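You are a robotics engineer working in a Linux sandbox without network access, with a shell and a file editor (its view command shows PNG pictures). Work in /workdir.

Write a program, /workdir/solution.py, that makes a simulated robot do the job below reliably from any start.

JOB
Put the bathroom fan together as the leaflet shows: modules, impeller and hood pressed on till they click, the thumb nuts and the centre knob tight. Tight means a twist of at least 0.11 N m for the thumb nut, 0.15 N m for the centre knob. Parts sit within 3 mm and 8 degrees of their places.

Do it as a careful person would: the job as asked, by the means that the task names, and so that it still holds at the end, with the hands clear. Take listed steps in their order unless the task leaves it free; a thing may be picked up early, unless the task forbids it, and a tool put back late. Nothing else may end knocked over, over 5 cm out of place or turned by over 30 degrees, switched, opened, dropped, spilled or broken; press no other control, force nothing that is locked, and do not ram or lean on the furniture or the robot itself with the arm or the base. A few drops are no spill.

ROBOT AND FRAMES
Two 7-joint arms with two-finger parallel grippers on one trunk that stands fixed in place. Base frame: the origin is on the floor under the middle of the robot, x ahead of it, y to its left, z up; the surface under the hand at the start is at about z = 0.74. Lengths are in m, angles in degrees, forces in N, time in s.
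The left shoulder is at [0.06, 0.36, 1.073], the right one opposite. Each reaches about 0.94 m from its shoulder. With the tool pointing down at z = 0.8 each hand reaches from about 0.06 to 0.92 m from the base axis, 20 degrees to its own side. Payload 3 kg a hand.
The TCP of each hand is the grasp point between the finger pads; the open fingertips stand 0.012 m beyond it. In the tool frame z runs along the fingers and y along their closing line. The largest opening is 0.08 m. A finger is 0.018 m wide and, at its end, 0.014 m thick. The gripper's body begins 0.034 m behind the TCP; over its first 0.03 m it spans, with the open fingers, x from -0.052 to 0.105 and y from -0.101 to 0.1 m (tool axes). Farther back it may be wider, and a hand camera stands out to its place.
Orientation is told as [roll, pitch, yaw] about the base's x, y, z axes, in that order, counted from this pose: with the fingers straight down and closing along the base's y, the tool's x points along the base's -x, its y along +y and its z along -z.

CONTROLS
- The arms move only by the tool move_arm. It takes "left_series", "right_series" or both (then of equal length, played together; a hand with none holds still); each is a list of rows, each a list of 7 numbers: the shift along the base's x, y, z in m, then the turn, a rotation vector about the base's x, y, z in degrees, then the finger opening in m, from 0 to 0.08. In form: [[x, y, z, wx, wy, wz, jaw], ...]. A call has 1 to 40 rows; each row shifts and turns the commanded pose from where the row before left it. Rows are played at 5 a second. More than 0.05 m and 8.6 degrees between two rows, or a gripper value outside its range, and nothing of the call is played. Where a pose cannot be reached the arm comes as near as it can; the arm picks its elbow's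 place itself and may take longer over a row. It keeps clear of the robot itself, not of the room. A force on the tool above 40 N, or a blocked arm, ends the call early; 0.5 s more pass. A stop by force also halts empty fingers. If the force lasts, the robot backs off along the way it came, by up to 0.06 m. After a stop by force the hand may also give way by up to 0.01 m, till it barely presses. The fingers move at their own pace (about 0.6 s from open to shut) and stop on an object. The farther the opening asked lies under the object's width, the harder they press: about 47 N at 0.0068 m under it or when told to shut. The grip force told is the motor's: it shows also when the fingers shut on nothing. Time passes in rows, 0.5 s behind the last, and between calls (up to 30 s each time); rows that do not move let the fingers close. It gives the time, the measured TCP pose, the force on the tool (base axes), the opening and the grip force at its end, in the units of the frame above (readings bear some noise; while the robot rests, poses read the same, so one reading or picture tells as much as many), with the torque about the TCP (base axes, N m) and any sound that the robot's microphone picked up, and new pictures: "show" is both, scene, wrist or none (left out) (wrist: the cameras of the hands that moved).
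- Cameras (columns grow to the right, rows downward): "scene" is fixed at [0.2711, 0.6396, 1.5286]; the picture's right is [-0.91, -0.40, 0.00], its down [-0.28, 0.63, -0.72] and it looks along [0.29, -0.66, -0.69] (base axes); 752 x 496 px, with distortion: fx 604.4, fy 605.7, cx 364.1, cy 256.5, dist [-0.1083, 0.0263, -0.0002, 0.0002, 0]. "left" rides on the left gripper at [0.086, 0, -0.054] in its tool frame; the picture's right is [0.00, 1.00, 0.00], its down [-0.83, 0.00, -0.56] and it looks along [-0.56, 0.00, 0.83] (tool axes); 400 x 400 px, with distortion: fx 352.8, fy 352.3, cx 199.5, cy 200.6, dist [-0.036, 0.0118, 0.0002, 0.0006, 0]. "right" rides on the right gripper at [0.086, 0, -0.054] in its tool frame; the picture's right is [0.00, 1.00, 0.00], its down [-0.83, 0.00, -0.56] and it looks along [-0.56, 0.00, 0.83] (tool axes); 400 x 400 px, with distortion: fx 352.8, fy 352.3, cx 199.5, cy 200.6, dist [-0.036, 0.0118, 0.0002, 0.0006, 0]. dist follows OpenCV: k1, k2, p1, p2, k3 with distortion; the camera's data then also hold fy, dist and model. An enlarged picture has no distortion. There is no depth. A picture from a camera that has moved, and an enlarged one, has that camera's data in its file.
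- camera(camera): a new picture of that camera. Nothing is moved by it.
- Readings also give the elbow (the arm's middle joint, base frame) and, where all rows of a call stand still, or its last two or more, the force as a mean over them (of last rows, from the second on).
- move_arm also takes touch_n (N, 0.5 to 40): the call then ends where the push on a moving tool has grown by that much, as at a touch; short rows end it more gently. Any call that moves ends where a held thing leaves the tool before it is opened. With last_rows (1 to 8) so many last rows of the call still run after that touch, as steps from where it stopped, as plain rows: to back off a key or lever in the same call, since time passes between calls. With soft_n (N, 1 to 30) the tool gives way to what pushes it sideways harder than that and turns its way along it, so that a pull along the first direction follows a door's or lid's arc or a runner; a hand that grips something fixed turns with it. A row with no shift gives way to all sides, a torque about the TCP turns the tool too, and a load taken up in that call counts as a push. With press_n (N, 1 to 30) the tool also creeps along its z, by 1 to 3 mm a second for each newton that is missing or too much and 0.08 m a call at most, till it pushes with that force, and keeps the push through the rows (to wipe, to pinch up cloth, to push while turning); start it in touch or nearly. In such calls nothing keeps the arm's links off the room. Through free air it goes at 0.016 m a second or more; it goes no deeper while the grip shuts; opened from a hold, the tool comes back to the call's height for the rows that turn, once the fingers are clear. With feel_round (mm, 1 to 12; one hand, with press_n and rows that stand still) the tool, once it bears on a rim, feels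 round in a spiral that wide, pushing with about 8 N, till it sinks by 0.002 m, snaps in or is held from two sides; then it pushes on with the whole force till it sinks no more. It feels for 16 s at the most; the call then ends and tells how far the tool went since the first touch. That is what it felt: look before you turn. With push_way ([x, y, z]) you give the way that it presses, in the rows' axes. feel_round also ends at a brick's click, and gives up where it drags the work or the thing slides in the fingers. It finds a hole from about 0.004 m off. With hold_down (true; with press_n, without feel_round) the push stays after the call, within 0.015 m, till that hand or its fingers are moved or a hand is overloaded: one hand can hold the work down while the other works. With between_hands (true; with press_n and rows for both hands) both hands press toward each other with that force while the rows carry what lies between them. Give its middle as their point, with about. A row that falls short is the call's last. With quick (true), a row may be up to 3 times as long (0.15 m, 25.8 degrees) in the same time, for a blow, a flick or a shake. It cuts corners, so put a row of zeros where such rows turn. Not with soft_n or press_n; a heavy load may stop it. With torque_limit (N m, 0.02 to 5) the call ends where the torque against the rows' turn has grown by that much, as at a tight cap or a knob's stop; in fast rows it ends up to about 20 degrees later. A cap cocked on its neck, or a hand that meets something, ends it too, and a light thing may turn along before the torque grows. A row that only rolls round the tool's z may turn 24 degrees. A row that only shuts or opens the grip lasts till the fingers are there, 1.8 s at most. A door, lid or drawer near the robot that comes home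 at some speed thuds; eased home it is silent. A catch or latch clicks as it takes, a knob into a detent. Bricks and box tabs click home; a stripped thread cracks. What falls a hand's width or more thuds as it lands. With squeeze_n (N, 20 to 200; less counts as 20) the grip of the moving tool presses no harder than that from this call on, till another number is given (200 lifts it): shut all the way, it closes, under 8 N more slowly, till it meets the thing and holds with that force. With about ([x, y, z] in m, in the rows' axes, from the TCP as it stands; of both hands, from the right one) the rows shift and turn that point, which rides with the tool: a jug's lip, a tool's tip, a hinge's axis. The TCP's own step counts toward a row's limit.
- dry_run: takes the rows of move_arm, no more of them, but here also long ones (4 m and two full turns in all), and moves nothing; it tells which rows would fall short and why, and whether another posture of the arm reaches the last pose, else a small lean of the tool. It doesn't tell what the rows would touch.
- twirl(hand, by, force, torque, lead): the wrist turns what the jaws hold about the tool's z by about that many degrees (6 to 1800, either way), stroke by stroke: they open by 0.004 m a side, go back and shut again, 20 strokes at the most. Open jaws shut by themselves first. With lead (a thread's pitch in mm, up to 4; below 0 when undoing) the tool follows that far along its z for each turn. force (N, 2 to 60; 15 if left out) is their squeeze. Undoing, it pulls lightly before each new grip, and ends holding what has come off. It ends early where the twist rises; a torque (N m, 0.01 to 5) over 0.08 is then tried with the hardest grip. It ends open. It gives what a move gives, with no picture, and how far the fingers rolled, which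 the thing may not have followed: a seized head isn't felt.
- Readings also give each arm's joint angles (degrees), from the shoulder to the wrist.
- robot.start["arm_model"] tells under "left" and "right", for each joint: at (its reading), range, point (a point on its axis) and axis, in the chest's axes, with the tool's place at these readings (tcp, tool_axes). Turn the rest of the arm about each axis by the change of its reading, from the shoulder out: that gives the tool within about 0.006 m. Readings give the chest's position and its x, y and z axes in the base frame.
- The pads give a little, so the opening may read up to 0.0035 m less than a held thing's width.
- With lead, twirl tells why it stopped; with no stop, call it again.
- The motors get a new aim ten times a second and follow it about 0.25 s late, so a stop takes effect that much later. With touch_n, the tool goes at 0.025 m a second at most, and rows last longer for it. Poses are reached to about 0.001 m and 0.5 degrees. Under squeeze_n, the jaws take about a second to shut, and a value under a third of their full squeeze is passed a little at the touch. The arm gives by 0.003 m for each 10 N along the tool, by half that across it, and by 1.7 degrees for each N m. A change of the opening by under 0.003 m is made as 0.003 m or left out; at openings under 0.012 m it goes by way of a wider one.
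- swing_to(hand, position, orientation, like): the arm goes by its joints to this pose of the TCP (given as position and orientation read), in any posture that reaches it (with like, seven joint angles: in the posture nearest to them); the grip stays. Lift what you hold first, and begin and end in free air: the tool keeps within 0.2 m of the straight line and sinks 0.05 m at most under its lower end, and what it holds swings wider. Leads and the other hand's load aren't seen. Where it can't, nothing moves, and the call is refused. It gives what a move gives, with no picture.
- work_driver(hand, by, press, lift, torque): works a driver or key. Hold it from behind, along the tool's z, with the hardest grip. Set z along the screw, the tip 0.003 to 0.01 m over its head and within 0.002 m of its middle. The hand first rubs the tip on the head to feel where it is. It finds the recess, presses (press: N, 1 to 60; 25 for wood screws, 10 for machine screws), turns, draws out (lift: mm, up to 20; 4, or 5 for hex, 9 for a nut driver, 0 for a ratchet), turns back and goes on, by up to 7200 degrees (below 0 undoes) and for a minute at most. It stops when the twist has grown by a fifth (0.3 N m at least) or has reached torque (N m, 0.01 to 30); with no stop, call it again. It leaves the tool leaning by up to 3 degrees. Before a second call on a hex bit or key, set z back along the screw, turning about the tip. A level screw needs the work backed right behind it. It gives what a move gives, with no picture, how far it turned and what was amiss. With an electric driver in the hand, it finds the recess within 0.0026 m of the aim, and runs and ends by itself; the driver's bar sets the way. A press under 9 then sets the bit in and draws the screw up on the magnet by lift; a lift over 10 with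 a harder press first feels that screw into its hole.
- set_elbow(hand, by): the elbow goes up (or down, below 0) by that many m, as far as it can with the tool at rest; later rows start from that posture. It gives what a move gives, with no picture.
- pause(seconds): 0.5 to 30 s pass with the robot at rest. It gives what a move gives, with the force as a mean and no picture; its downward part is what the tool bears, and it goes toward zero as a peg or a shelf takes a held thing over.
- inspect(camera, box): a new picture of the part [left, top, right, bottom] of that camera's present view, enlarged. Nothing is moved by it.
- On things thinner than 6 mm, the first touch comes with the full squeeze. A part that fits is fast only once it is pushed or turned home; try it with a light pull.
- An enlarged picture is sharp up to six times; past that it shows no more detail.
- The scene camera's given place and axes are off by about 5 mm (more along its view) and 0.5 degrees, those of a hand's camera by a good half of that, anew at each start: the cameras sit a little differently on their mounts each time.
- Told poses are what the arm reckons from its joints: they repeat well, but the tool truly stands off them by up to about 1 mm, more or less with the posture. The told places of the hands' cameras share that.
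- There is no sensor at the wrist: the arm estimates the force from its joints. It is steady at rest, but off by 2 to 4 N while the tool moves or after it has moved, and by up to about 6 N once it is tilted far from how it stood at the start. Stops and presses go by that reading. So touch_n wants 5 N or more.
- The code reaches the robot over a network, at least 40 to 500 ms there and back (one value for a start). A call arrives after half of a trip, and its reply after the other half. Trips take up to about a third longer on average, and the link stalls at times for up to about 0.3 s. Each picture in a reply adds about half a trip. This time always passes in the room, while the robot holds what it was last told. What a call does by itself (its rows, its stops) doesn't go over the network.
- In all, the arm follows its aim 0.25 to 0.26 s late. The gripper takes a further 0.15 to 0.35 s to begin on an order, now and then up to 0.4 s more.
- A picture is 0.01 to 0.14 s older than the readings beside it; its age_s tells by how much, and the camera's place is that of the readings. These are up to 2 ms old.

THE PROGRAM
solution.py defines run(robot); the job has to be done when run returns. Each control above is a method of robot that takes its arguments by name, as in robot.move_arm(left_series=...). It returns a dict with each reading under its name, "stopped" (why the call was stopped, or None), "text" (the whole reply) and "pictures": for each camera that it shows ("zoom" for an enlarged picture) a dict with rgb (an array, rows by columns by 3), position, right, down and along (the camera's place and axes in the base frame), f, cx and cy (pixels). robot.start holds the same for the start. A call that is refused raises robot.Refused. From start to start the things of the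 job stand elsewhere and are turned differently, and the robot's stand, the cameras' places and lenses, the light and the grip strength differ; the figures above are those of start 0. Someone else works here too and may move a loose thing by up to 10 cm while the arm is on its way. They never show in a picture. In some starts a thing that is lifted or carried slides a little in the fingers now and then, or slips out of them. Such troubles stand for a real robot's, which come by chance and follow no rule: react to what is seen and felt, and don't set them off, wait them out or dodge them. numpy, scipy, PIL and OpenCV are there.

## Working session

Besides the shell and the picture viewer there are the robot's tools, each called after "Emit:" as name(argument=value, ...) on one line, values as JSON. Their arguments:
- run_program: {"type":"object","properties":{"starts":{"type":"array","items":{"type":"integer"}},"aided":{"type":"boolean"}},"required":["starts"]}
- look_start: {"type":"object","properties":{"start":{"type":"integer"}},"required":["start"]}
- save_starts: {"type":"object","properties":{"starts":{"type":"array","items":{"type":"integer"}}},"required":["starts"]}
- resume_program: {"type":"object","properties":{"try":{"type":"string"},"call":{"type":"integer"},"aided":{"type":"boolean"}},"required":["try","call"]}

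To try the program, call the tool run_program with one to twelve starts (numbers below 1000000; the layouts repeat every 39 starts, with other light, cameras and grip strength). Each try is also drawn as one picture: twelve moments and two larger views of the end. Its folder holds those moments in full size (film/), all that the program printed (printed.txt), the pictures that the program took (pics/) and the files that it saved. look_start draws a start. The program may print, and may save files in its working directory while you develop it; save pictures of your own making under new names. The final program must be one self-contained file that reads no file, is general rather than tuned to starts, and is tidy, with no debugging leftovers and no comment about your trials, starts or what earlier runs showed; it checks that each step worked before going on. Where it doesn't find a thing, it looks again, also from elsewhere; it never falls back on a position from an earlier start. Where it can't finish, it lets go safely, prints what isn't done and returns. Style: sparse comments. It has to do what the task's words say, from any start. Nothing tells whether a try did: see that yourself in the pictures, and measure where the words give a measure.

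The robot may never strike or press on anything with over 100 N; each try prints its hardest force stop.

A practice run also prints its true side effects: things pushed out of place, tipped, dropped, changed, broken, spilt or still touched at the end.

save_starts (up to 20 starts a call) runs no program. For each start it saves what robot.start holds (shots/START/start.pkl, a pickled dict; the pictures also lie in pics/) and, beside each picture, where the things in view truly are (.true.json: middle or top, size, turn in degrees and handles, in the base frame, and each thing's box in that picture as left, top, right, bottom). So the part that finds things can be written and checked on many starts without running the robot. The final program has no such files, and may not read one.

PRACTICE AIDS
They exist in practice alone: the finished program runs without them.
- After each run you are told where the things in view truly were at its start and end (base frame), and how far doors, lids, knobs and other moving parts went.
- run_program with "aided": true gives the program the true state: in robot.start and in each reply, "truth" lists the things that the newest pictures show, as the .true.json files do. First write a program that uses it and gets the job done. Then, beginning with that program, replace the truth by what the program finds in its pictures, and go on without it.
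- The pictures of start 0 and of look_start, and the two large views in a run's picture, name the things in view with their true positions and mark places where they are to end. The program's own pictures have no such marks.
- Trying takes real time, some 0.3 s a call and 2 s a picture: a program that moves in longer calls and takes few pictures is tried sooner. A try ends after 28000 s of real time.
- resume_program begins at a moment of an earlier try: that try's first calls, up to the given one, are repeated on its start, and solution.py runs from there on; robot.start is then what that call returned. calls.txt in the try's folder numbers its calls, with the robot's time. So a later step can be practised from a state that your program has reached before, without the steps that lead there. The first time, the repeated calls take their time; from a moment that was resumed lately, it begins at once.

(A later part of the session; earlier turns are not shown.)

View /workdir/tmp/m.png

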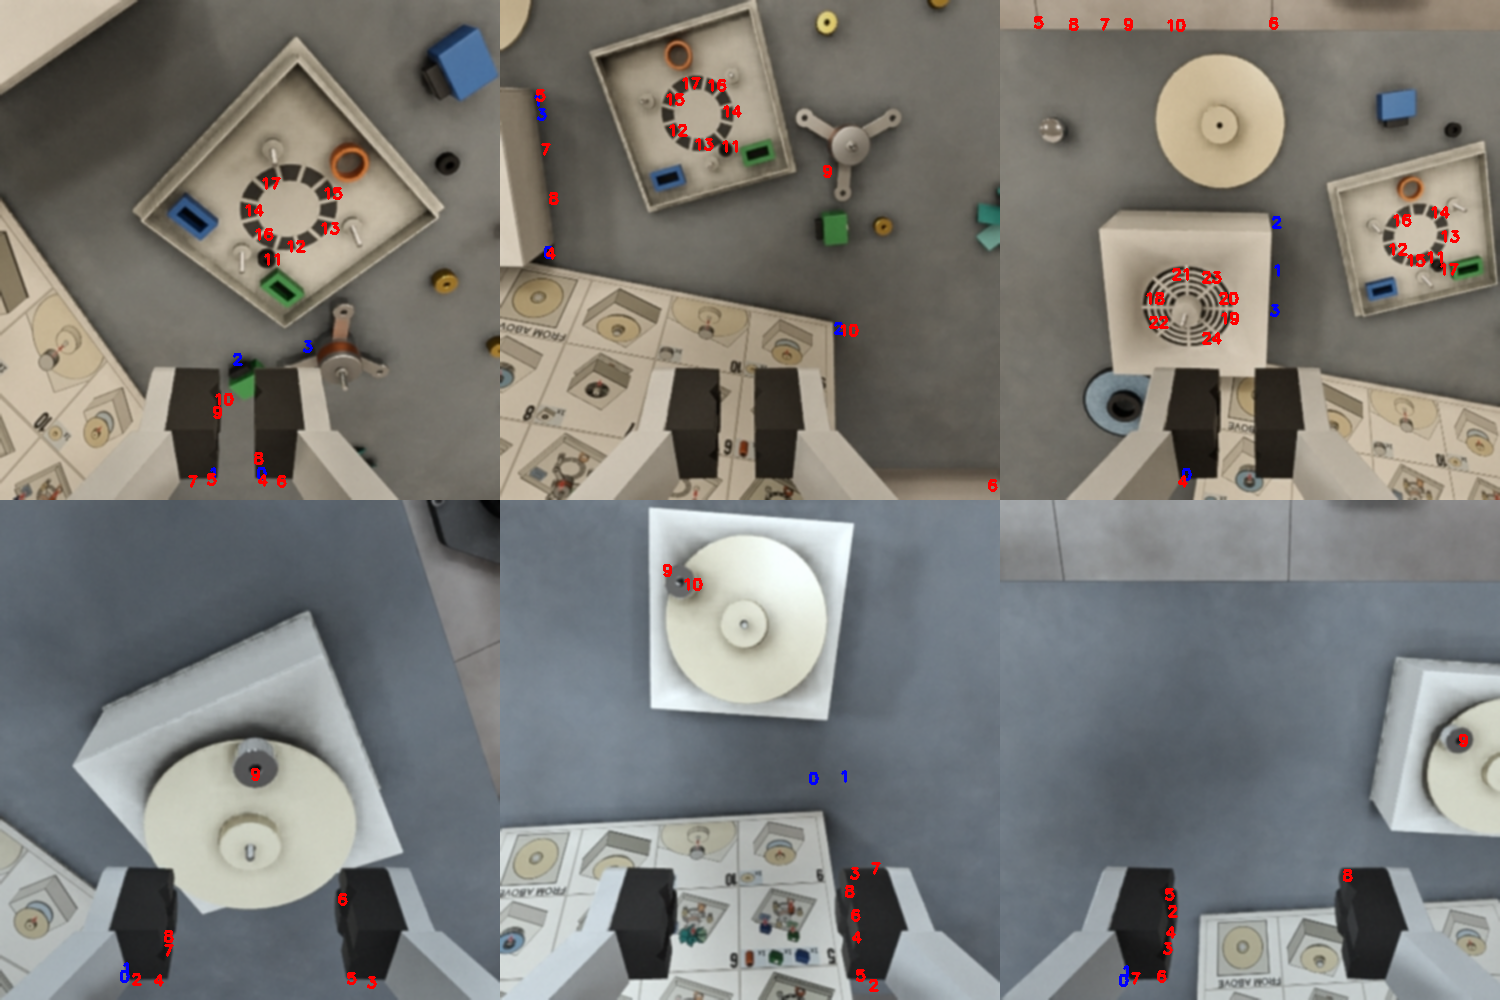

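```bash
cd /workdir; ls; ls dev dev/src; wc -l dev/src/*; cat dev/build.sh; cat dev/src/10_geom.py dev/src/20_models.py
```

```text
__pycache__
data_e1
data_e2
dev
mont.py
pics
runs
shots
solution.py
start0
tmp
truth.pkl
dev:
build.sh
dbg.py
e1.py
e2.py
ed.py
m1.py
m2.py
m3.py
m4.py
m5.py
m6.py
meas.py
off.py
old
resume.sh
s1.py
s2.py
src
t1.py
t2.py
t20.py
t21.py
t22.py
t3.py
t4.py
t5.py
t6.py
t7.py
t8.py
t9.py
t_common.py
t_phys.py
t_truth5.py
u1.py
x1.py
x_core.py

dev/src:
10_geom.py
20_models.py
30_vision.py
40_arm.py
50_plan.py
60_bench.py
70_job.py
  136 dev/src/10_geom.py
  209 dev/src/20_models.py
  219 dev/src/30_vision.py
  159 dev/src/40_arm.py
  126 dev/src/50_plan.py
  326 dev/src/60_bench.py
  322 dev/src/70_job.py
 1497 total
#!/bin/bash
# usage: build.sh [extra dev files...]
cd /workdir; cat dev/src/*.py > solution.py; for f in "$@"; do cat dev/$f >> solution.py; done; python3 -m py_compile solution.py
"""Puts the bathroom fan together.

Lengths are in mm and angles in degrees, in the base frame with z counted from the table top.
Poses are 4 x 4 matrices.
"""
import itertools
import re
from collections import namedtuple
from contextlib import suppress
from dataclasses import dataclass, replace

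import cv2
import numpy as np
from numpy.linalg import inv, norm
from scipy.spatial import ConvexHull
from scipy.spatial.transform import Rotation

TABLE = np.array([0.0, 0.0, 740.0])
X, Y, Z = np.eye(3)


class Trouble(Exception):
    """A step did not work."""


# ---------------------------------------------------------------- geometry

def shift(x=0.0, y=0.0, z=0.0):
    pose = np.eye(4)
    pose[:3, 3] = x, y, z
    return pose


def turn(x=0.0, y=0.0, z=0.0):
    pose = np.eye(4)
    pose[:3, :3] = cv2.Rodrigues(np.radians([x, y, z]).astype(float))[0]
    return pose


def flat(x, y, z=0.0, yaw=0.0):
    return shift(x, y, z) @ turn(z=yaw)


DOWN = turn(y=180)


def tool(x, y, z, yaw=0.0, tilt=0.0):
    """A hand pose. A positive tilt lowers the camera's side."""
    return flat(x, y, z, yaw) @ turn(y=-tilt) @ DOWN


def place(pose, points):
    return np.asarray(points, float) @ pose[:3, :3].T + pose[:3, 3]


def place_all(poses, points):
    return points @ poses[:, :3, :3].transpose(0, 2, 1) + poses[:, None, :3, 3]


def spun(pose, angle, centre):
    """A pose turned about the vertical through a point."""
    return flat(*centre[:2], 0, angle) @ shift(*-np.asarray(centre[:2])) @ pose


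def level(pose, z):
    return shift(z=z - pose[2, 3]) @ pose


def rotvec(pose):
    return Rotation.from_matrix(pose[:3, :3]).as_rotvec(degrees=True)


def wrap(angle, period=360.0):
    return (angle + period / 2) % period - period / 2


def heading(vector):
    return np.degrees(np.arctan2(vector[..., 1], vector[..., 0]))


def lean(pose):
    return np.degrees(np.arccos(np.clip(pose[..., 2, 2], -1, 1)))


def lying(pose):
    return 45 < lean(pose) < 135


def apart(a, b):
    return norm((a - b)[..., :2], axis=-1)


def excess(value, limit):
    return np.maximum(value - limit, 0)


def spoke(angles):
    a = np.radians(angles)
    return np.stack([np.cos(a), np.sin(a), 0 * a], -1)


def block(xs, ys, zs):
    return np.array(list(itertools.product(xs, ys, zs)), float)


def lattice(xs, ys, zs, step):
    """Points all over the surface of a block."""
    points = block(*(np.linspace(a, b, int(np.ceil((b - a) / step)) + 1) for a, b in (xs, ys, zs)))
    return points[np.any((points == points.min(0)) | (points == points.max(0)), 1)]


def drum(radius, low, high, at=(0, 0), n=16):
    rim = spoke(np.arange(n) * 360 / n) * radius + (*at[:2], 0)
    return np.vstack([rim + low * Z, rim + high * Z])


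class Shape:
    """A body made of convex solids, each given by its corners."""

    def __init__(self, *solids):
        self.solids = solids
        self.faces = [np.unique(ConvexHull(solid).equations.round(4), axis=0) for solid in solids]
        self.corners = np.vstack(solids)
        self.middle = (self.corners.min(0) + self.corners.max(0)) / 2
        self.radius = norm(self.corners - self.middle, axis=1).max()

    def hides(self, pose, points, eye):
        """Which points the body keeps from the eye. Its own skin hides nothing."""
        points, eye = place(inv(pose), points), place(inv(pose), eye)
        hidden = np.zeros(len(points), bool)
        for faces in self.faces:
            a, b = (p @ faces[:, :3].T + faces[:, 3] + 0.9 for p in (points, eye))
            crossing = a / np.where(a == b, 1, a - b)
            enter = np.where(a > 0, np.where(b > 0, 1, crossing), 0).max(1)
            hidden |= enter < np.where((a <= 0) & (b > 0), crossing, 1).min(1)
        return hidden

# ---------------------------------------------------------------- what the parts look like
# An edge model has one row per sample: point, tangent, outward direction, the normals of the two
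# faces that meet there (equal for a marking), and the colour by which inside exceeds outside.

BRIGHT = np.ones(3) / 3
DARK = -BRIGHT
GREEN = np.array([-0.5, 1.0, -0.5])
BLUE = np.array([-0.8, 0.0, 0.8])
WARM = -BLUE
ANY = np.zeros(3)


def samples(points, tangent, out, face, other, colour):
    return np.stack(np.broadcast_arrays(points, tangent, out, face, other, colour), 1).astype(float)


def circle(radius, z, colour, face=None, at=(0, 0), angles=None, inward=False, facing=Z):
    """A marking on a level face or, with face, the outline of a cylinder's end."""
    out = spoke(np.arange(0, 360, 7.5) if angles is None else np.asarray(angles, float))
    points, tangent = out * radius + (*at[:2], z), np.cross(Z, out)
    if face is None:
        return samples(points, tangent, -out if inward else out, facing, facing, colour)
    return samples(points, tangent, out + face, face, out, colour)


def line(a, b, out, colour, faces=(Z, Z), n=8, margin=0.12):
    a, b = np.array(a, float), np.array(b, float)
    points = a + np.outer(np.linspace(margin, 1 - margin, n), b - a)
    return samples(points, (b - a) / norm(b - a), out, *faces, colour)


def oblong(width, depth, z, colour, face=None, at=(0, 0), n=8, margin=0.12):
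    half, rows = np.array([width, depth, 0]) / 2, []
    for out in (X, Y, -X, -Y):
        middle, along = out * half + (*at[:2], z), np.cross(Z, out) * half
        kind = (out, colour, (Z, Z)) if face is None else (out + face, colour, (face, out))
        rows.append(line(middle - along, middle + along, *kind, n, margin))
    return np.vstack(rows)


def cylinder(radius, low, high, colour):
    sides = [line(spoke(a) * radius + low * Z, spoke(a) * radius + high * Z, spoke(a), colour,
                  (spoke(a - 8), spoke(a + 8)), int(3 + (high - low) / 4)) for a in range(0, 360, 15)]
    return np.vstack([circle(radius, high, colour, Z), circle(radius, low, colour, -Z)] + sides)


def cuboid(xs, ys, zs, colour, bevel=0.0):
    ends, rows = np.array([xs, ys, zs], float), []
    for k, i, j in itertools.product(range(3), (0, 1), (0, 1)):
        u, v = (k + 1) % 3, (k + 2) % 3
        faces = np.eye(3)[u] * (2 * i - 1), np.eye(3)[v] * (2 * j - 1)
        corner = np.eye(3)[u] * ends[u, i] + np.eye(3)[v] * ends[v, j] - bevel * sum(faces)
        a, b = corner + np.outer(ends[k], np.eye(3)[k])
        rows.append(line(a, b, sum(faces), colour, faces, 10))
    return np.vstack(rows)


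STUDS = spoke(np.array([90, 210, 330])) * 55
SOCKETS = {"timer module": (-53, 57), "humidity module": (53, 57), "capacitor": (0, -61)}
PITCH = 0.8
TINTS = {"timer module": GREEN, "humidity module": BLUE}


def plate_edges():
    rows = [oblong(163.9, 163.9, 19.9, DARK, n=14), oblong(181.6, 181.6, 0.2, BRIGHT, -Z, n=10),
            circle(13.6, 15.5, WARM, Z, SOCKETS["capacitor"]),
            circle(10.55, 15.5, X, at=SOCKETS["capacitor"], inward=True)]
    for name, tint in TINTS.items():
        rows.append(oblong(25.1, 11, 13.8, DARK, at=SOCKETS[name], n=6, margin=0.2))
        rows.append(oblong(35.7, 21.7, 13.8, tint, Z, SOCKETS[name], 7))
    for a in range(0, 360, 30):
        rows.append(circle(39.8, 4.1, DARK, angles=a + np.linspace(7, 23, 4)))
        rows.append(circle(25.95, 4.1, DARK, angles=a + np.linspace(8, 22, 3), inward=True))
        for out in (spoke(a + 90), spoke(a - 90)):
            ends = np.outer((26, 40), spoke(a)) + 1.65 * out + 4.8 * Z
            rows.append(line(*ends, out + Z, BRIGHT, (Z, out), 3, 0.25))
    return np.vstack(rows)


def plate_shape():
    walls = [place(turn(z=a), block((82, 84.5), (-84.5, 84.5), (4, 20))) for a in range(0, 360, 90)]
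    studs = [drum(radius, 4, top, stud, 8) for stud in STUDS for radius, top in ((7.5, 10), (2.7, 37))]
    sockets = [block((-18, 18), (-11, 11), (4, 14)) + (*SOCKETS[name], 0) for name in TINTS]
    return Shape(block((-91, 91), (-91, 91), (0, 4)), drum(13.6, 4, 15.5, SOCKETS["capacitor"]),
                 *walls, *studs, *sockets)


def motor_edges():
    rows = [circle(20.9, 35.3, ANY, Z), circle(6, 39.4, ANY, angles=range(0, 360, 15))]
    for stud in STUDS:
        a = heading(stud)
        rows.append(circle(3.27, 13.2, DARK, at=stud, angles=range(0, 360, 20)))
        rows.append(circle(9.43, 13.2, BRIGHT, Z, stud, a + np.linspace(-115, 115, 20)))
        rows.append(circle(9.43, 10.5, ANY, -Z, stud, a + np.linspace(-115, 115, 12)))
        for out in (spoke(a + 90), spoke(a - 90)):
            rows.append(line(*(np.outer((30, 48), spoke(a)) + 7 * out + 13.2 * Z), out + Z, BRIGHT, (Z, out), 6))
    return np.vstack(rows)


def motor_shape():
    arms = [np.vstack([drum(9.4, 10.5, 13.2, stud, 8), drum(5, 10.5, 13.2, n=4)]) for stud in STUDS]
    return Shape(drum(21, 0, 35.3), drum(3, 35, 57.5, n=8), *arms)


def hood_edges():
    out = spoke(np.add.outer(np.arange(0, 360, 45), (12, 22.5, 33)).ravel())
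    rows = [oblong(177.7, 177.7, 77.7, BRIGHT, Z, n=24),
            samples(out * 49.6 + 77.8 * Z, np.cross(Z, out), Z - out, Z, -out, BRIGHT)]
    for radius, side in itertools.product((22.2, 29.17, 36.14, 43.1), (out, -out)):
        rows.append(samples(out * radius + side * 1.35 + 78.1 * Z, np.cross(Z, out), Z + side, Z, side, BRIGHT))
    for a, side in itertools.product(range(0, 360, 45), (90, -90)):
        ends = np.outer((25.7, 46.6), spoke(a)) + 1.68 * spoke(a + side) + 78.1 * Z
        rows.append(line(*ends, spoke(a + side) + Z, BRIGHT, (Z, spoke(a + side)), 4, 0))
    return np.vstack(rows)


def module_edges(name):
    return np.vstack([cuboid((-18.05, 18.05), (-11, 11), (8.8, 36), TINTS[name], 0.45),
                      cuboid((-11.9, 11.9), (-4.9, 4.9), (0, 9.1), DARK - TINTS[name] / 2, 0.2)])


def leaflet_edges():
    foot, top = np.array([-45.0, 0, 0]), np.array([148.0, 0, 265])
    face = (np.cross(top - foot, Y) / norm(top - foot),) * 2
    sides = [line(foot + 210 * out, top + 210 * out, out, BRIGHT, face, 30, 0.02) for out in (Y, -Y)]
    return np.vstack([line(foot - 210 * Y, foot + 210 * Y, foot - top, BRIGHT, face, 30, 0.02), *sides])


def leaflet_shape():
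    slope = np.linspace((-45, 0), (148, 265), 7)
    return Shape(*(np.vstack([block([x], (-210, 210), (0, z)) for x, z in pair]) for pair in zip(slope, slope[1:])))


# Tones are logarithms of brightness, red over blue and green over both, relative to the table,
# followed by how much each may vary.
TABLE_TONE = (0, 0, 0, 0.35, 0.05, 0.05)
WHITE = (0.55, 0.07, 0, 0.2, 0.06, 0.05)
SLOTTED = (0.05, 0.07, 0, 0.5, 0.07, 0.05)
STEEL = (0.22, 0.09, 0, 0.25, 0.04, 0.05)
BLACK = (-1.1, 0.05, 0, 0.45, 0.15, 0.1)


@dataclass(eq=False)
class Kind:
    name: str
    shape: Shape
    edges: np.ndarray
    patches: tuple           # the height at which they are seen, then rings: inner and outer radius, tone
    period: int = 0          # the turn after which it is the same again; 0 if round
    count: int = 1
    grip: float = 0.0        # height of the TCP on it
    widths: tuple = ()       # where it is held, along its x, y and z
    squeeze: float = 40.0
    soft: bool = False       # goes oval in the grip
    rests: tuple = (np.eye(4),)


def drum_rests(radius, height, two_faced=False):
    """Upright, on its side and, where that makes a difference, upside down."""
    side, over = shift(z=radius) @ turn(x=90) @ shift(z=-height / 2), shift(z=height) @ turn(x=180)
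    return (np.eye(4), side, over)[:3 if two_faced else 2]


def module(name, tone):
    shape = Shape(block((-18, 18), (-11, 11), (8.8, 36)), block((-12, 12), (-5, 5), (0, 8.8)))
    rests = np.eye(4), shift(z=11) @ turn(x=90) @ shift(z=-22), shift(z=18) @ turn(y=90) @ shift(z=-22)
    return Kind(name, shape, module_edges(name), (18, (0, 11, tone), (32, 38, TABLE_TONE)), 180,
                grip=33, widths=(36, 22, 36), squeeze=200, rests=rests)


PLATE = Kind("back plate", plate_shape(), plate_edges(),
             (4, (0, 21, WHITE), (29, 37, (-0.2, 0.07, 0, 0.35, 0.07, 0.05)), (44, 70, WHITE),
              (115, 140, TABLE_TONE)), 360)
HOOD = Kind("hood", Shape(block((-89, 89), (-89, 89), (0, 78)), drum(15, 78, 97), drum(3, 97, 122, n=8)),
            hood_edges(), (78, (22, 47, (0.15, 0.07, 0, 0.25, 0.07, 0.05)), (55, 84, WHITE), (130, 160, TABLE_TONE)),
            90, grip=95, widths=(30, 30), squeeze=200)
LEAFLET = Kind("leaflet", leaflet_shape(), leaflet_edges(), (), 360)
DISC = Kind("front disc", Shape(drum(72, 0, 3, n=24), drum(20, 3, 16)),
            np.vstack([circle(71.6, 3, BRIGHT, Z), circle(71.6, 0, WARM, -Z), circle(3.58, 16, DARK)]),
            (3, (24, 66, (0.53, 0.19, 0.03, 0.2, 0.06, 0.05)), (77, 84, TABLE_TONE)), grip=18, widths=(40, 40))
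MAT = Kind("filter mat", Shape(drum(60, 0, 4.2, n=24), drum(24, 4, 15)),
           np.vstack([circle(60, 4.2, DARK, Z), circle(55.9, 4.2, BRIGHT), circle(24, 15, DARK, Z),
                      circle(24, 4.2, DARK, -Z)]),
           (8, (0, 21, BLACK), (30, 50, (0.3, -0.18, 0, 0.2, 0.07, 0.05))), grip=18, widths=(48, 48))
IMPELLER = Kind("impeller", Shape(drum(17, 0, 25.3), drum(48, 0, 14.5)),
                np.vstack([circle(3.37, 24.9, DARK), circle(17, 24.9, ANY, Z)]),
                (16, (0, 38, (-0.12, -0.68, 0.38, 0.35, 0.2, 0.12))), grip=28.5, widths=(34, 34), squeeze=200)
MOTOR = Kind("motor", motor_shape(), motor_edges(), (35, (0, 19, STEEL), (36, 46, TABLE_TONE)), 120,
             grip=28, widths=(42, 42))
TIMER = module("timer module", (-0.08, -0.08, 0.52, 0.35, 0.12, 0.15))
HUMIDITY = module("humidity module", (-0.03, -0.8, 0.02, 0.35, 0.22, 0.1))
CAPACITOR = Kind("capacitor", Shape(drum(10, 0, 34)),
                 np.vstack([cylinder(9.9, 1.3, 32.7, WARM), circle(7, 34.2, DARK)]),
                 (22, (0, 9, (-0.15, 1.0, 0, 0.4, 0.4, 0.08)), (28, 34, TABLE_TONE)), grip=34, widths=(20, 20, 34),
                 rests=drum_rests(10, 34, True))
NUT = Kind("thumb nut", Shape(drum(10, 0, 12)),
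           np.vstack([cylinder(10.05, 0.6, 11.3, WARM), circle(2.65, 11.6, DARK, Z)]),
           (9, (0, 8, (-0.06, 0.8, 0.22, 0.4, 0.3, 0.08)), (16, 21, TABLE_TONE)), count=3, grip=14, widths=(20, 20, 12),
           rests=drum_rests(10, 12))
BUSH = Kind("rubber bush", Shape(drum(8, 0, 10)), cylinder(7.95, 0.9, 9.1, DARK),
            (6, (0, 6, BLACK), (14, 19, TABLE_TONE)), count=3, grip=13.5, widths=(16, 16, 10),
            squeeze=20, soft=True, rests=drum_rests(8, 10))
KNOB = Kind("centre knob", Shape(drum(13, 0, 14.6)),
            np.vstack([circle(12.5, 14.6, BRIGHT), circle(12.7, 0.3, ANY, -Z, angles=range(0, 360, 15)),
                       circle(12.6, 0, ANY, facing=-Z), circle(2.7, 0, DARK, facing=-Z, angles=range(0, 360, 15))]),
            (15, (0, 10, STEEL), (19, 24, TABLE_TONE)), grip=16, widths=(26, 26, 17), rests=drum_rests(13, 17.5, True))
LANDMARKS = (PLATE, HOOD, LEAFLET)
KINDS = (*LANDMARKS, DISC, MAT, IMPELLER, TIMER, HUMIDITY, CAPACITOR, NUT, BUSH, MOTOR, KNOB)
```

```bash
cd /workdir; cat dev/src/30_vision.py dev/src/40_arm.py
```

```text
# ---------------------------------------------------------------- measuring in pictures

Fit = namedtuple("Fit", "pose support seen")
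GRID = np.stack(np.meshgrid(np.arange(260, 1160, 2), np.arange(-800, 800, 2), [0]), -1)[:, :, 0]


def camera_pose(picture):
    u, _, v = np.linalg.svd(np.array([picture[k] for k in ("right", "down", "along")], float).T)
    pose = shift(*(np.array(picture["position"]) * 1000 - TABLE))
    pose[:3, :3] = u @ v
    return pose


class View:
    """An undistorted picture, its camera, and the shapes and poses of what may stand in the way."""

    def __init__(self, picture, mount, blockers):
        self.told = camera_pose(picture)
        self.pose = self.told @ mount
        self.f, self.centre = picture["f"], np.array([picture["cx"], picture["cy"]])
        self.image = cv2.GaussianBlur(picture["rgb"].astype(np.float32), (0, 0), 0.8)
        self.size = np.array(self.image.shape[1::-1])
        self.blockers = blockers

    def project(self, points):
        local = (points - self.pose[:3, 3]) @ self.pose[:3, :3]
        return local[..., :2] / np.maximum(local[..., 2:], 1.0) * self.f + self.centre

    def scale(self, point):
        return self.f / norm(point - self.pose[:3, 3])

    def shows(self, pixels):
        return np.all((pixels > 3) & (pixels < self.size - 4), -1)

    def uncovered(self, floor=0.0):
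        """Marks the pixels that show nothing known above some height."""
        mask = np.ones(self.image.shape[:2], np.float32)
        for shape, pose in self.blockers:
            for solid in (place(pose, solid) for solid in shape.solids):
                if solid[:, 2].max() > floor + 1:
                    solid[:, 2] = np.maximum(solid[:, 2], floor)
                    pixels = np.clip(self.project(solid), -9000, 9000)
                    cv2.fillConvexPoly(mask, cv2.convexHull(pixels.round().astype(np.int32)), 0)
        return cv2.erode(mask, np.ones((3, 3)))


def sample(image, pixels):
    pixels = pixels.astype(np.float32)
    return cv2.remap(image, pixels[..., 0], pixels[..., 1], cv2.INTER_LINEAR, borderMode=cv2.BORDER_REPLICATE)


def ring_mean(values, inner, outer):
    """The mean of values on the grid over a ring about each place."""
    steps = np.arange(-(outer // 2), outer // 2 + 1) * 2
    distance = np.hypot(*np.meshgrid(steps, steps))
    ring = ((distance >= inner) & (distance <= outer)).astype(np.float32)
    return cv2.filter2D(values, -1, ring / ring.sum())


def peaks(score, least, spacing, most):
    found = []
    while len(found) < most and score.max() > least:
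        found.append(GRID.reshape(-1, 3)[score.argmax()])
        score = score * (apart(GRID, found[-1]) >= spacing)
    return found


def candidates(view, kind):
    """Places on the table where the picture has a kind's colours, the likeliest first."""
    free = view.uncovered()
    tones = np.log(view.image + 12) @ np.array([BRIGHT, (1, 0, -1), GREEN], np.float32).T
    half = len(free) // 2
    far = tones[half:][free[half:] > 0]
    if not len(far):
        return []
    low, high = np.percentile(far[:, 0], (10, 45))
    tones -= np.median(far[(far[:, 0] >= low) & (far[:, 0] <= high)], 0)
    z, *rings = kind.patches
    pixels = view.project(GRID + z * Z)
    shown, score = sample(free, pixels) * view.shows(pixels), 1.0
    for inner, outer, tone in rings:
        like = np.exp(-0.5 * np.sum(((tones - tone[:3]) / tone[3:]) ** 2, 2)).astype(np.float32)
        seen, alike = (ring_mean(part, inner, outer) for part in (shown, shown * sample(like, pixels)))
        score = score * np.maximum(alike, 0) / np.maximum(seen, 0.4 if tone is TABLE_TONE else 0.85)
    return peaks(score ** (1 / len(rings)), 0.3, kind.shape.radius + 4, kind.count + 1)


def oddities(view, kind, floor, exposed):
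    """Places on a level surface where the picture has edges that nothing known accounts for."""
    slope = np.hypot(*np.gradient(np.log(view.image + 12), axis=(0, 1))).max(2)
    busy = np.clip(slope - 0.03, 0, 0.2) * cv2.erode(view.uncovered(floor), np.ones((7, 7)))
    pixels = view.project(GRID + floor * Z)
    busy = sample(busy, pixels) * view.shows(pixels) * cv2.erode(exposed.astype(np.float32), np.ones((5, 5)))
    return [spot + floor * Z for spot in peaks(ring_mean(busy, 0, kind.shape.radius), 0.006, kind.shape.radius + 14, 7)]


def visible(view, kind, pose):
    """The model's samples that the camera sees, with their pixels and outward normals there."""
    eye, points = view.pose[:3, 3], place(pose, kind.edges[:, 0])
    tangent, out, face, other = np.moveaxis(kind.edges[:, 1:5] @ pose[:3, :3].T, 1, 0)
    sight = (points - eye) / norm(points - eye, axis=1, keepdims=True)
    a, b = np.sum(sight * face, 1), np.sum(sight * other, 1)
    pixels = view.project(points)
    keep = np.where(np.all(face == other, 1), a < -0.1, a * b < 0) & view.shows(pixels)
    for shape, at in [(kind.shape, pose), *view.blockers]:
        near = keep & (norm(np.cross(sight, place(at, shape.middle) - eye), axis=1) < shape.radius)
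        if near.any():
            keep[near] = ~shape.hides(at, points[near], eye)
    along = view.project(points + 0.1 * tangent) - pixels
    normals = along[:, ::-1] * (1, -1) / (norm(along, axis=1, keepdims=True) + 1e-9)
    normals *= np.sign(np.sum(normals * (view.project(points + 0.1 * out) - pixels), 1))[:, None]
    return kind.edges[keep], pixels[keep], normals[keep]


def contrast(step, colours):
    """Strength of a colour step (samples x trials x rgb) in the sense that each sample expects."""
    signed = np.einsum("nsk,nk->ns", step, colours)
    return np.where(colours.any(1)[:, None], signed, norm(step, axis=2) / 2)


def match(view, kind, pose, window):
    """Looks across each visible sample for its edge. Gives model points, pixels found, normals, count."""
    edges, pixels, normals = visible(view, kind, pose)
    if not len(edges):
        return np.zeros((0, 3)), np.zeros((0, 2)), np.zeros((0, 2)), 0
    steps = np.arange(-window - 1, window + 1.01, 0.5)
    track = pixels[:, None] + normals[:, None] * steps[:, None]
    aside = normals[:, None, ::-1] * (1.5, -1.5)
    profile = sum(sample(view.image, track + k * aside) for k in (-1, 0, 1)) / 3
    strength = contrast(profile[:, :-2] - profile[:, 2:], edges[:, 5])
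    best = np.argmax(strength[:, 1:-1], 1) + 1
    a, b, c = (strength[np.arange(len(best)), best + k] for k in (-1, 0, 1))
    offset = steps[best + 1] + 0.25 * np.clip((a - c) / np.minimum(a - 2 * b + c, -1e-6), -2, 2)
    good = (b > 2.0) & (b >= a) & (b >= c)
    return edges[good, 0], (pixels + normals * offset[:, None])[good], normals[good], len(edges)


def nudge(step):
    return shift(*step[:3]) @ turn(*step[3:])


def adjust(misses, start, spread, width):
    """Robust Gauss-Newton on misses(x), with x held near zero by its expected spread."""
    x, free = start.copy(), np.flatnonzero(spread)
    for _ in range(3):
        miss = misses(x)
        slope = np.stack([(misses(x + 0.01 * np.eye(len(x))[k]) - miss) / 0.01 for k in free], 1)
        weight = 0.3 / (1 + (miss / width) ** 2) / width ** 2
        prior = 1 / spread[free] ** 2
        x[free] -= np.linalg.solve(slope.T @ (slope * weight[:, None]) + np.diag(prior),
                                   slope.T @ (weight * miss) + prior * x[free])
    return x


def fit(view, kind, pose, spread, reach=2.0, frame=None):
    """Refines a pose that is within reach mm. spread: how far it may shift and turn in frame's axes."""
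    middle = place(pose, kind.shape.middle)
    frame = shift(*middle) if frame is None else frame
    spread, x, rest, scale = np.array(spread, float), np.zeros(6), inv(frame) @ pose, view.scale(middle)

    def moved(x):
        return frame @ nudge(x) @ rest

    def misses(x):
        return np.sum((view.project(place(moved(x), points)) - pixels) * normals, 1)

    for window in np.geomspace(max(3.0, reach * scale), max(2.5, 0.4 * scale), 5):
        points, pixels, normals, seen = match(view, kind, moved(x), window)
        x = adjust(misses, x, spread, max(0.6, window / 4))
    return Fit(moved(x), np.sum(np.abs(misses(x)) < max(1.0, 0.25 * scale)) / max(seen, 1), seen)


def snap(view, kind, poses, reach):
    """The best of some poses, each tried at level shifts of up to reach mm."""
    scale = view.scale(poses[0][:3, 3])
    blur = max(1.0, reach * scale / 12)
    image = cv2.GaussianBlur(view.image, (0, 0), blur * 0.7)
    grid = np.arange(-reach, reach + 0.01, blur / scale)
    offsets = np.stack(np.meshgrid(grid, grid, [0.0]), -1).reshape(-1, 3)
    best = (-np.inf, poses[0])
    for pose in poses:
        shown, _, normals = visible(view, kind, pose)
        if len(shown) < 8:
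            continue
        shown, normals = shown[::1 + len(shown) // 120], normals[::1 + len(shown) // 120, None]
        pixels = view.project(place(pose, shown[:, 0])[:, None] + offsets)
        step = sample(image, pixels - normals * blur) - sample(image, pixels + normals * blur)
        score = (np.tanh(contrast(step, shown[:, 5]) / 20) * view.shows(pixels)).sum(0) / (len(shown) + 8)
        if score.max() > best[0]:
            best = (score.max(), shift(*offsets[score.argmax()]) @ pose)
    return best[1]


def settle(view, kind, poses, reach):
    """Finds a thing that rests at its known height, within reach mm of one of some poses."""
    pose = snap(view, kind, poses, reach)
    if reach > 25:
        pose = snap(view, kind, [spun(pose, a, pose[:3, 3]) for a in range(-6, 7, 2)], reach / 6)
    return fit(view, kind, pose, (5, 5, 0.05, 0, 0, 3 if kind.period or lying(pose) else 0), 2 + reach / 40)


def calibrate(views, kind, pose, mount):
    """The camera's true seat on its mount, from several views of one thing that stands on the table."""
    spread = np.array([3, 3, 3, 0.3, 0.3, 0.3] + [9, 9, 0, 0, 0, 9] + [0.25, 0.25, 0.25] * len(views), float)
    x = np.concatenate([mount[:3, 3], rotvec(mount), np.zeros(len(spread) - 6)])
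    own = [fit(view, kind, snap(view, kind, [pose], 12), (5, 5, 5, 0.5, 0.5, 2), 3.0).pose for view in views]
    found = [match(view, kind, at, 2.5) for view, at in zip(views, own)]

    def misses(x):
        rows = []
        for view, (points, pixels, normals, _), error in zip(views, found, x[12:].reshape(-1, 3)):
            view.pose = shift(*error) @ view.told @ nudge(x[:6])
            rows.append(np.sum((view.project(place(pose @ nudge(x[6:12]), points)) - pixels) * normals, 1))
        return np.concatenate(rows)

    for width in (8.0, 2.0, 0.6):
        x = adjust(misses, x, spread, width)
    return nudge(x[:6]), pose @ nudge(x[6:12]), np.median(np.abs(misses(x)))

# ---------------------------------------------------------------- one arm

CAMERA = np.array([[0, -0.828, -0.5607, 86], [1, 0, 0, 0], [0, -0.5607, 0.828, -54], [0, 0, 0, 1]])
STRETCH = 712.0     # the farthest that the wrist gets from the shoulder
SWING = 150.0       # how far the hand turns either way from the middle of its range
FINGER = lattice((-9.5, 9.5), (-1, 16), (-10, 12), 4.5), lattice((-12, 12), (3, 27), (-35, -10), 8)
BODY = np.vstack([lattice((-22, 22), (-104, 104), (-50, -35), 10), lattice((-32, 32), (-104, 104), (-105, -50), 12),
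                  lattice((-54, -30), (-45, 45), (-82, -46), 10), lattice((-45, 45), (-45, 45), (-200, -105), 18),
                  place(CAMERA, lattice((-24, 24), (-13, 13), (-26, 0), 9))])


def fingers(gap):
    return [(solid + Y * gap / 2) * (1, side, 1) for solid in FINGER for side in (1, -1)]


class Arm:
    def __init__(self, robot, side):
        self.robot, self.side = robot, side
        self.sign = 1 if side == "left" else -1
        self.shoulder = np.array([60.0, 360 * self.sign, 333])
        self.lens = robot.start["pictures"].get(side) or robot.camera(camera=side)["pictures"][side]
        self.mount = np.eye(4)
        self.heard = ""
        self.load, self.hold, self.width = None, None, 0.0
        self.take(robot.start)
        self.aim, self.jaw = self.pose, 80.0
        self.camera = inv(self.pose) @ camera_pose(self.lens)

    def take(self, reply):
        self.pose = shift(*(np.array(reply[self.side + "_position"]) * 1000 - TABLE))
        self.pose[:3, :3] = Rotation.from_euler("xyz", reply[self.side + "_orientation"], degrees=True).as_matrix()
        self.pose = self.pose @ DOWN
        self.gap = reply[self.side + "_finger_gap"] * 1000
        self.force = np.array(reply[self.side + "_wrist_force"])
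        self.twist = reply[self.side + "_wrist_torque"][2]
        self.joints = np.array(reply[self.side + "_joint angles"])
        self.stop = reply["stopped"] or ("out of reach" if "out of reach" in reply["text"] else None)
        self.heard += " ".join(row for row in reply["text"].split("\n") if "heard" in row)
        self.carry()

    def carry(self):
        if self.load:
            self.load.pose = self.pose @ self.hold

    @property
    def at(self):
        return self.pose[:3, 3]

    @property
    def holding(self):
        return -6 < self.gap - self.width < 2

    @property
    def wound_up(self):
        return abs(self.joints[2]) > 80

    @property
    def level_frame(self):
        """A level frame at the TCP with y along the fingers' closing line."""
        return flat(*self.at, heading(self.pose[:3, 1]) - 90)

    def middle_yaw(self, poses):
        return heading(poses[..., :3, 3] - self.shoulder) - 45 * self.sign

    def yaw(self, poses):
        """The turn about the vertical, counted so that the wrist never passes through its stop."""
        upright, middle = poses @ DOWN, self.middle_yaw(poses)
        angle = np.arctan2(upright[..., 1, 0] - upright[..., 0, 1], upright[..., 0, 0] + upright[..., 1, 1])
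        return middle + wrap(np.degrees(angle) - middle)

    def wrist(self, poses):
        axis = poses[..., :3, 2]
        flange = poses[..., :3, 3] - 207 * axis
        out = flange - self.shoulder
        out -= np.sum(out * axis, -1, keepdims=True) * axis
        return flange - 88 * out / norm(out, axis=-1, keepdims=True)

    def stretch(self, poses):
        return norm(self.wrist(poses) - self.shoulder, axis=-1)

    def drawn_in(self, pose):
        """The pose, or one nearer to the shoulder if it is out of reach."""
        return shift(*spoke(heading(self.shoulder - pose[:3, 3])) * 1.15 * excess(self.stretch(pose), STRETCH)) @ pose

    def between(self, a, b, pace=45.0):
        """Poses from a to b, a row apart."""
        a, b = (np.r_[p[:3, 3], self.yaw(p), rotvec(turn(z=-self.yaw(p)) @ p @ DOWN)] for p in (a, b))
        n = int(np.ceil(max(1, norm((b - a)[:3]) / pace, norm((b - a)[3:]) / 8)))
        return [flat(*v[:4]) @ turn(*v[4:]) @ DOWN for v in np.linspace(a, b, n + 1)[1:]]

    def play(self, poses, **options):
        """Moves through poses. Tells whether the last one was reached without a stop."""
        rows = [np.r_[(b - a)[:3, 3] / 1000, rotvec(b @ inv(a)), self.jaw / 1000].round(7).tolist()
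                for a, b in zip([self.aim, *poses], poses)]
        for first in range(0, len(rows), 40):
            self.take(self.robot.move_arm(**{self.side + "_series": rows[first:first + 40]}, **options))
            if self.stop:
                self.aim = self.pose
                return False
        self.aim = poses[-1]
        return True

    def go(self, *goals, pace=45.0, **options):
        """Moves through free air."""
        legs = [self.between(a, b, pace) for a, b in zip([self.aim, *goals], goals)]
        if not self.play(sum(legs, []), **options):
            raise Trouble(f"the {self.side} hand was stopped: {self.stop}")
        # The readings scatter about the commanded pose, so half the difference is taken for drift.
        self.aim = self.aim @ nudge(np.r_[(inv(self.aim) @ self.pose)[:3, 3], rotvec(inv(self.aim) @ self.pose)] / 2)

    def feel(self, goal, force=7.0):
        """Moves until it touches something. Tells whether it did."""
        return not self.play(self.between(self.aim, goal, 2.2), touch_n=force)

    def roll(self, angle, pace, **options):
        """Turns the upright hand about its own axis."""
        steps = np.linspace(0, angle, int(abs(angle) / pace + 0.999) + 1)[1:]
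        return not len(steps) or self.play([self.aim @ turn(z=-step) for step in steps], **options)

    def grip(self, opening, **options):
        self.jaw = opening
        self.play([self.aim], **options)

    def unwind(self):
        """Brings the shoulder back to its usual posture, with the hand ending where it is."""
        like = [-self.sign * heading(self.at - self.shoulder), 15, 0, 110, 0, 55, self.joints[6]]
        orientation = Rotation.from_matrix((self.pose @ DOWN)[:3, :3]).as_euler("xyz", degrees=True)
        with suppress(self.robot.Refused):
            self.take(self.robot.swing_to(hand=self.side, position=((self.at + TABLE) / 1000).tolist(),
                                          orientation=orientation.tolist(), like=np.round(like, 1).tolist()))
            self.aim = self.pose

    def twirl(self, angle, torque):
        """Screws down what is between the fingers, and backs off. Gives the angle and whether the torque was met."""
        reply = self.robot.twirl(hand=self.side, by=angle, torque=torque, lead=PITCH)
        self.take(reply)
        self.aim, self.jaw = self.pose, self.gap
        rolled = re.search(r"fingers rolled: (-?[\d.]+)", reply["text"])
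        reached = "twist" in (self.stop or "")
        self.play([shift(z=25) @ self.aim])
        self.roll(-self.sign * (self.joints[6] + 45), 20)
        return float(rolled[1]) if rolled else 0.0, reached

    def picture(self, point=None, radius=None):
        """The whole picture, or an enlargement about a point."""
        size = np.array(self.lens["rgb"].shape[1::-1])
        box = np.r_[0, 0, size]
        if point is not None:
            local = place(inv(self.pose @ self.camera @ self.mount), point)
            local[2] = max(local[2], 1.0)
            half = np.clip(self.lens["f"] * radius / local[2], 34, size.min() / 2)
            middle = local[:2] / local[2] * self.lens["f"] + (self.lens["cx"], self.lens["cy"])
            middle = np.clip(middle, half, size - half)
            box = np.r_[middle - half, middle + half]
        picture = self.robot.inspect(camera=self.side, box=box.round().astype(int).tolist())["pictures"]["zoom"]
        self.pose = camera_pose(picture) @ inv(self.camera)
        self.carry()
        return picture
```

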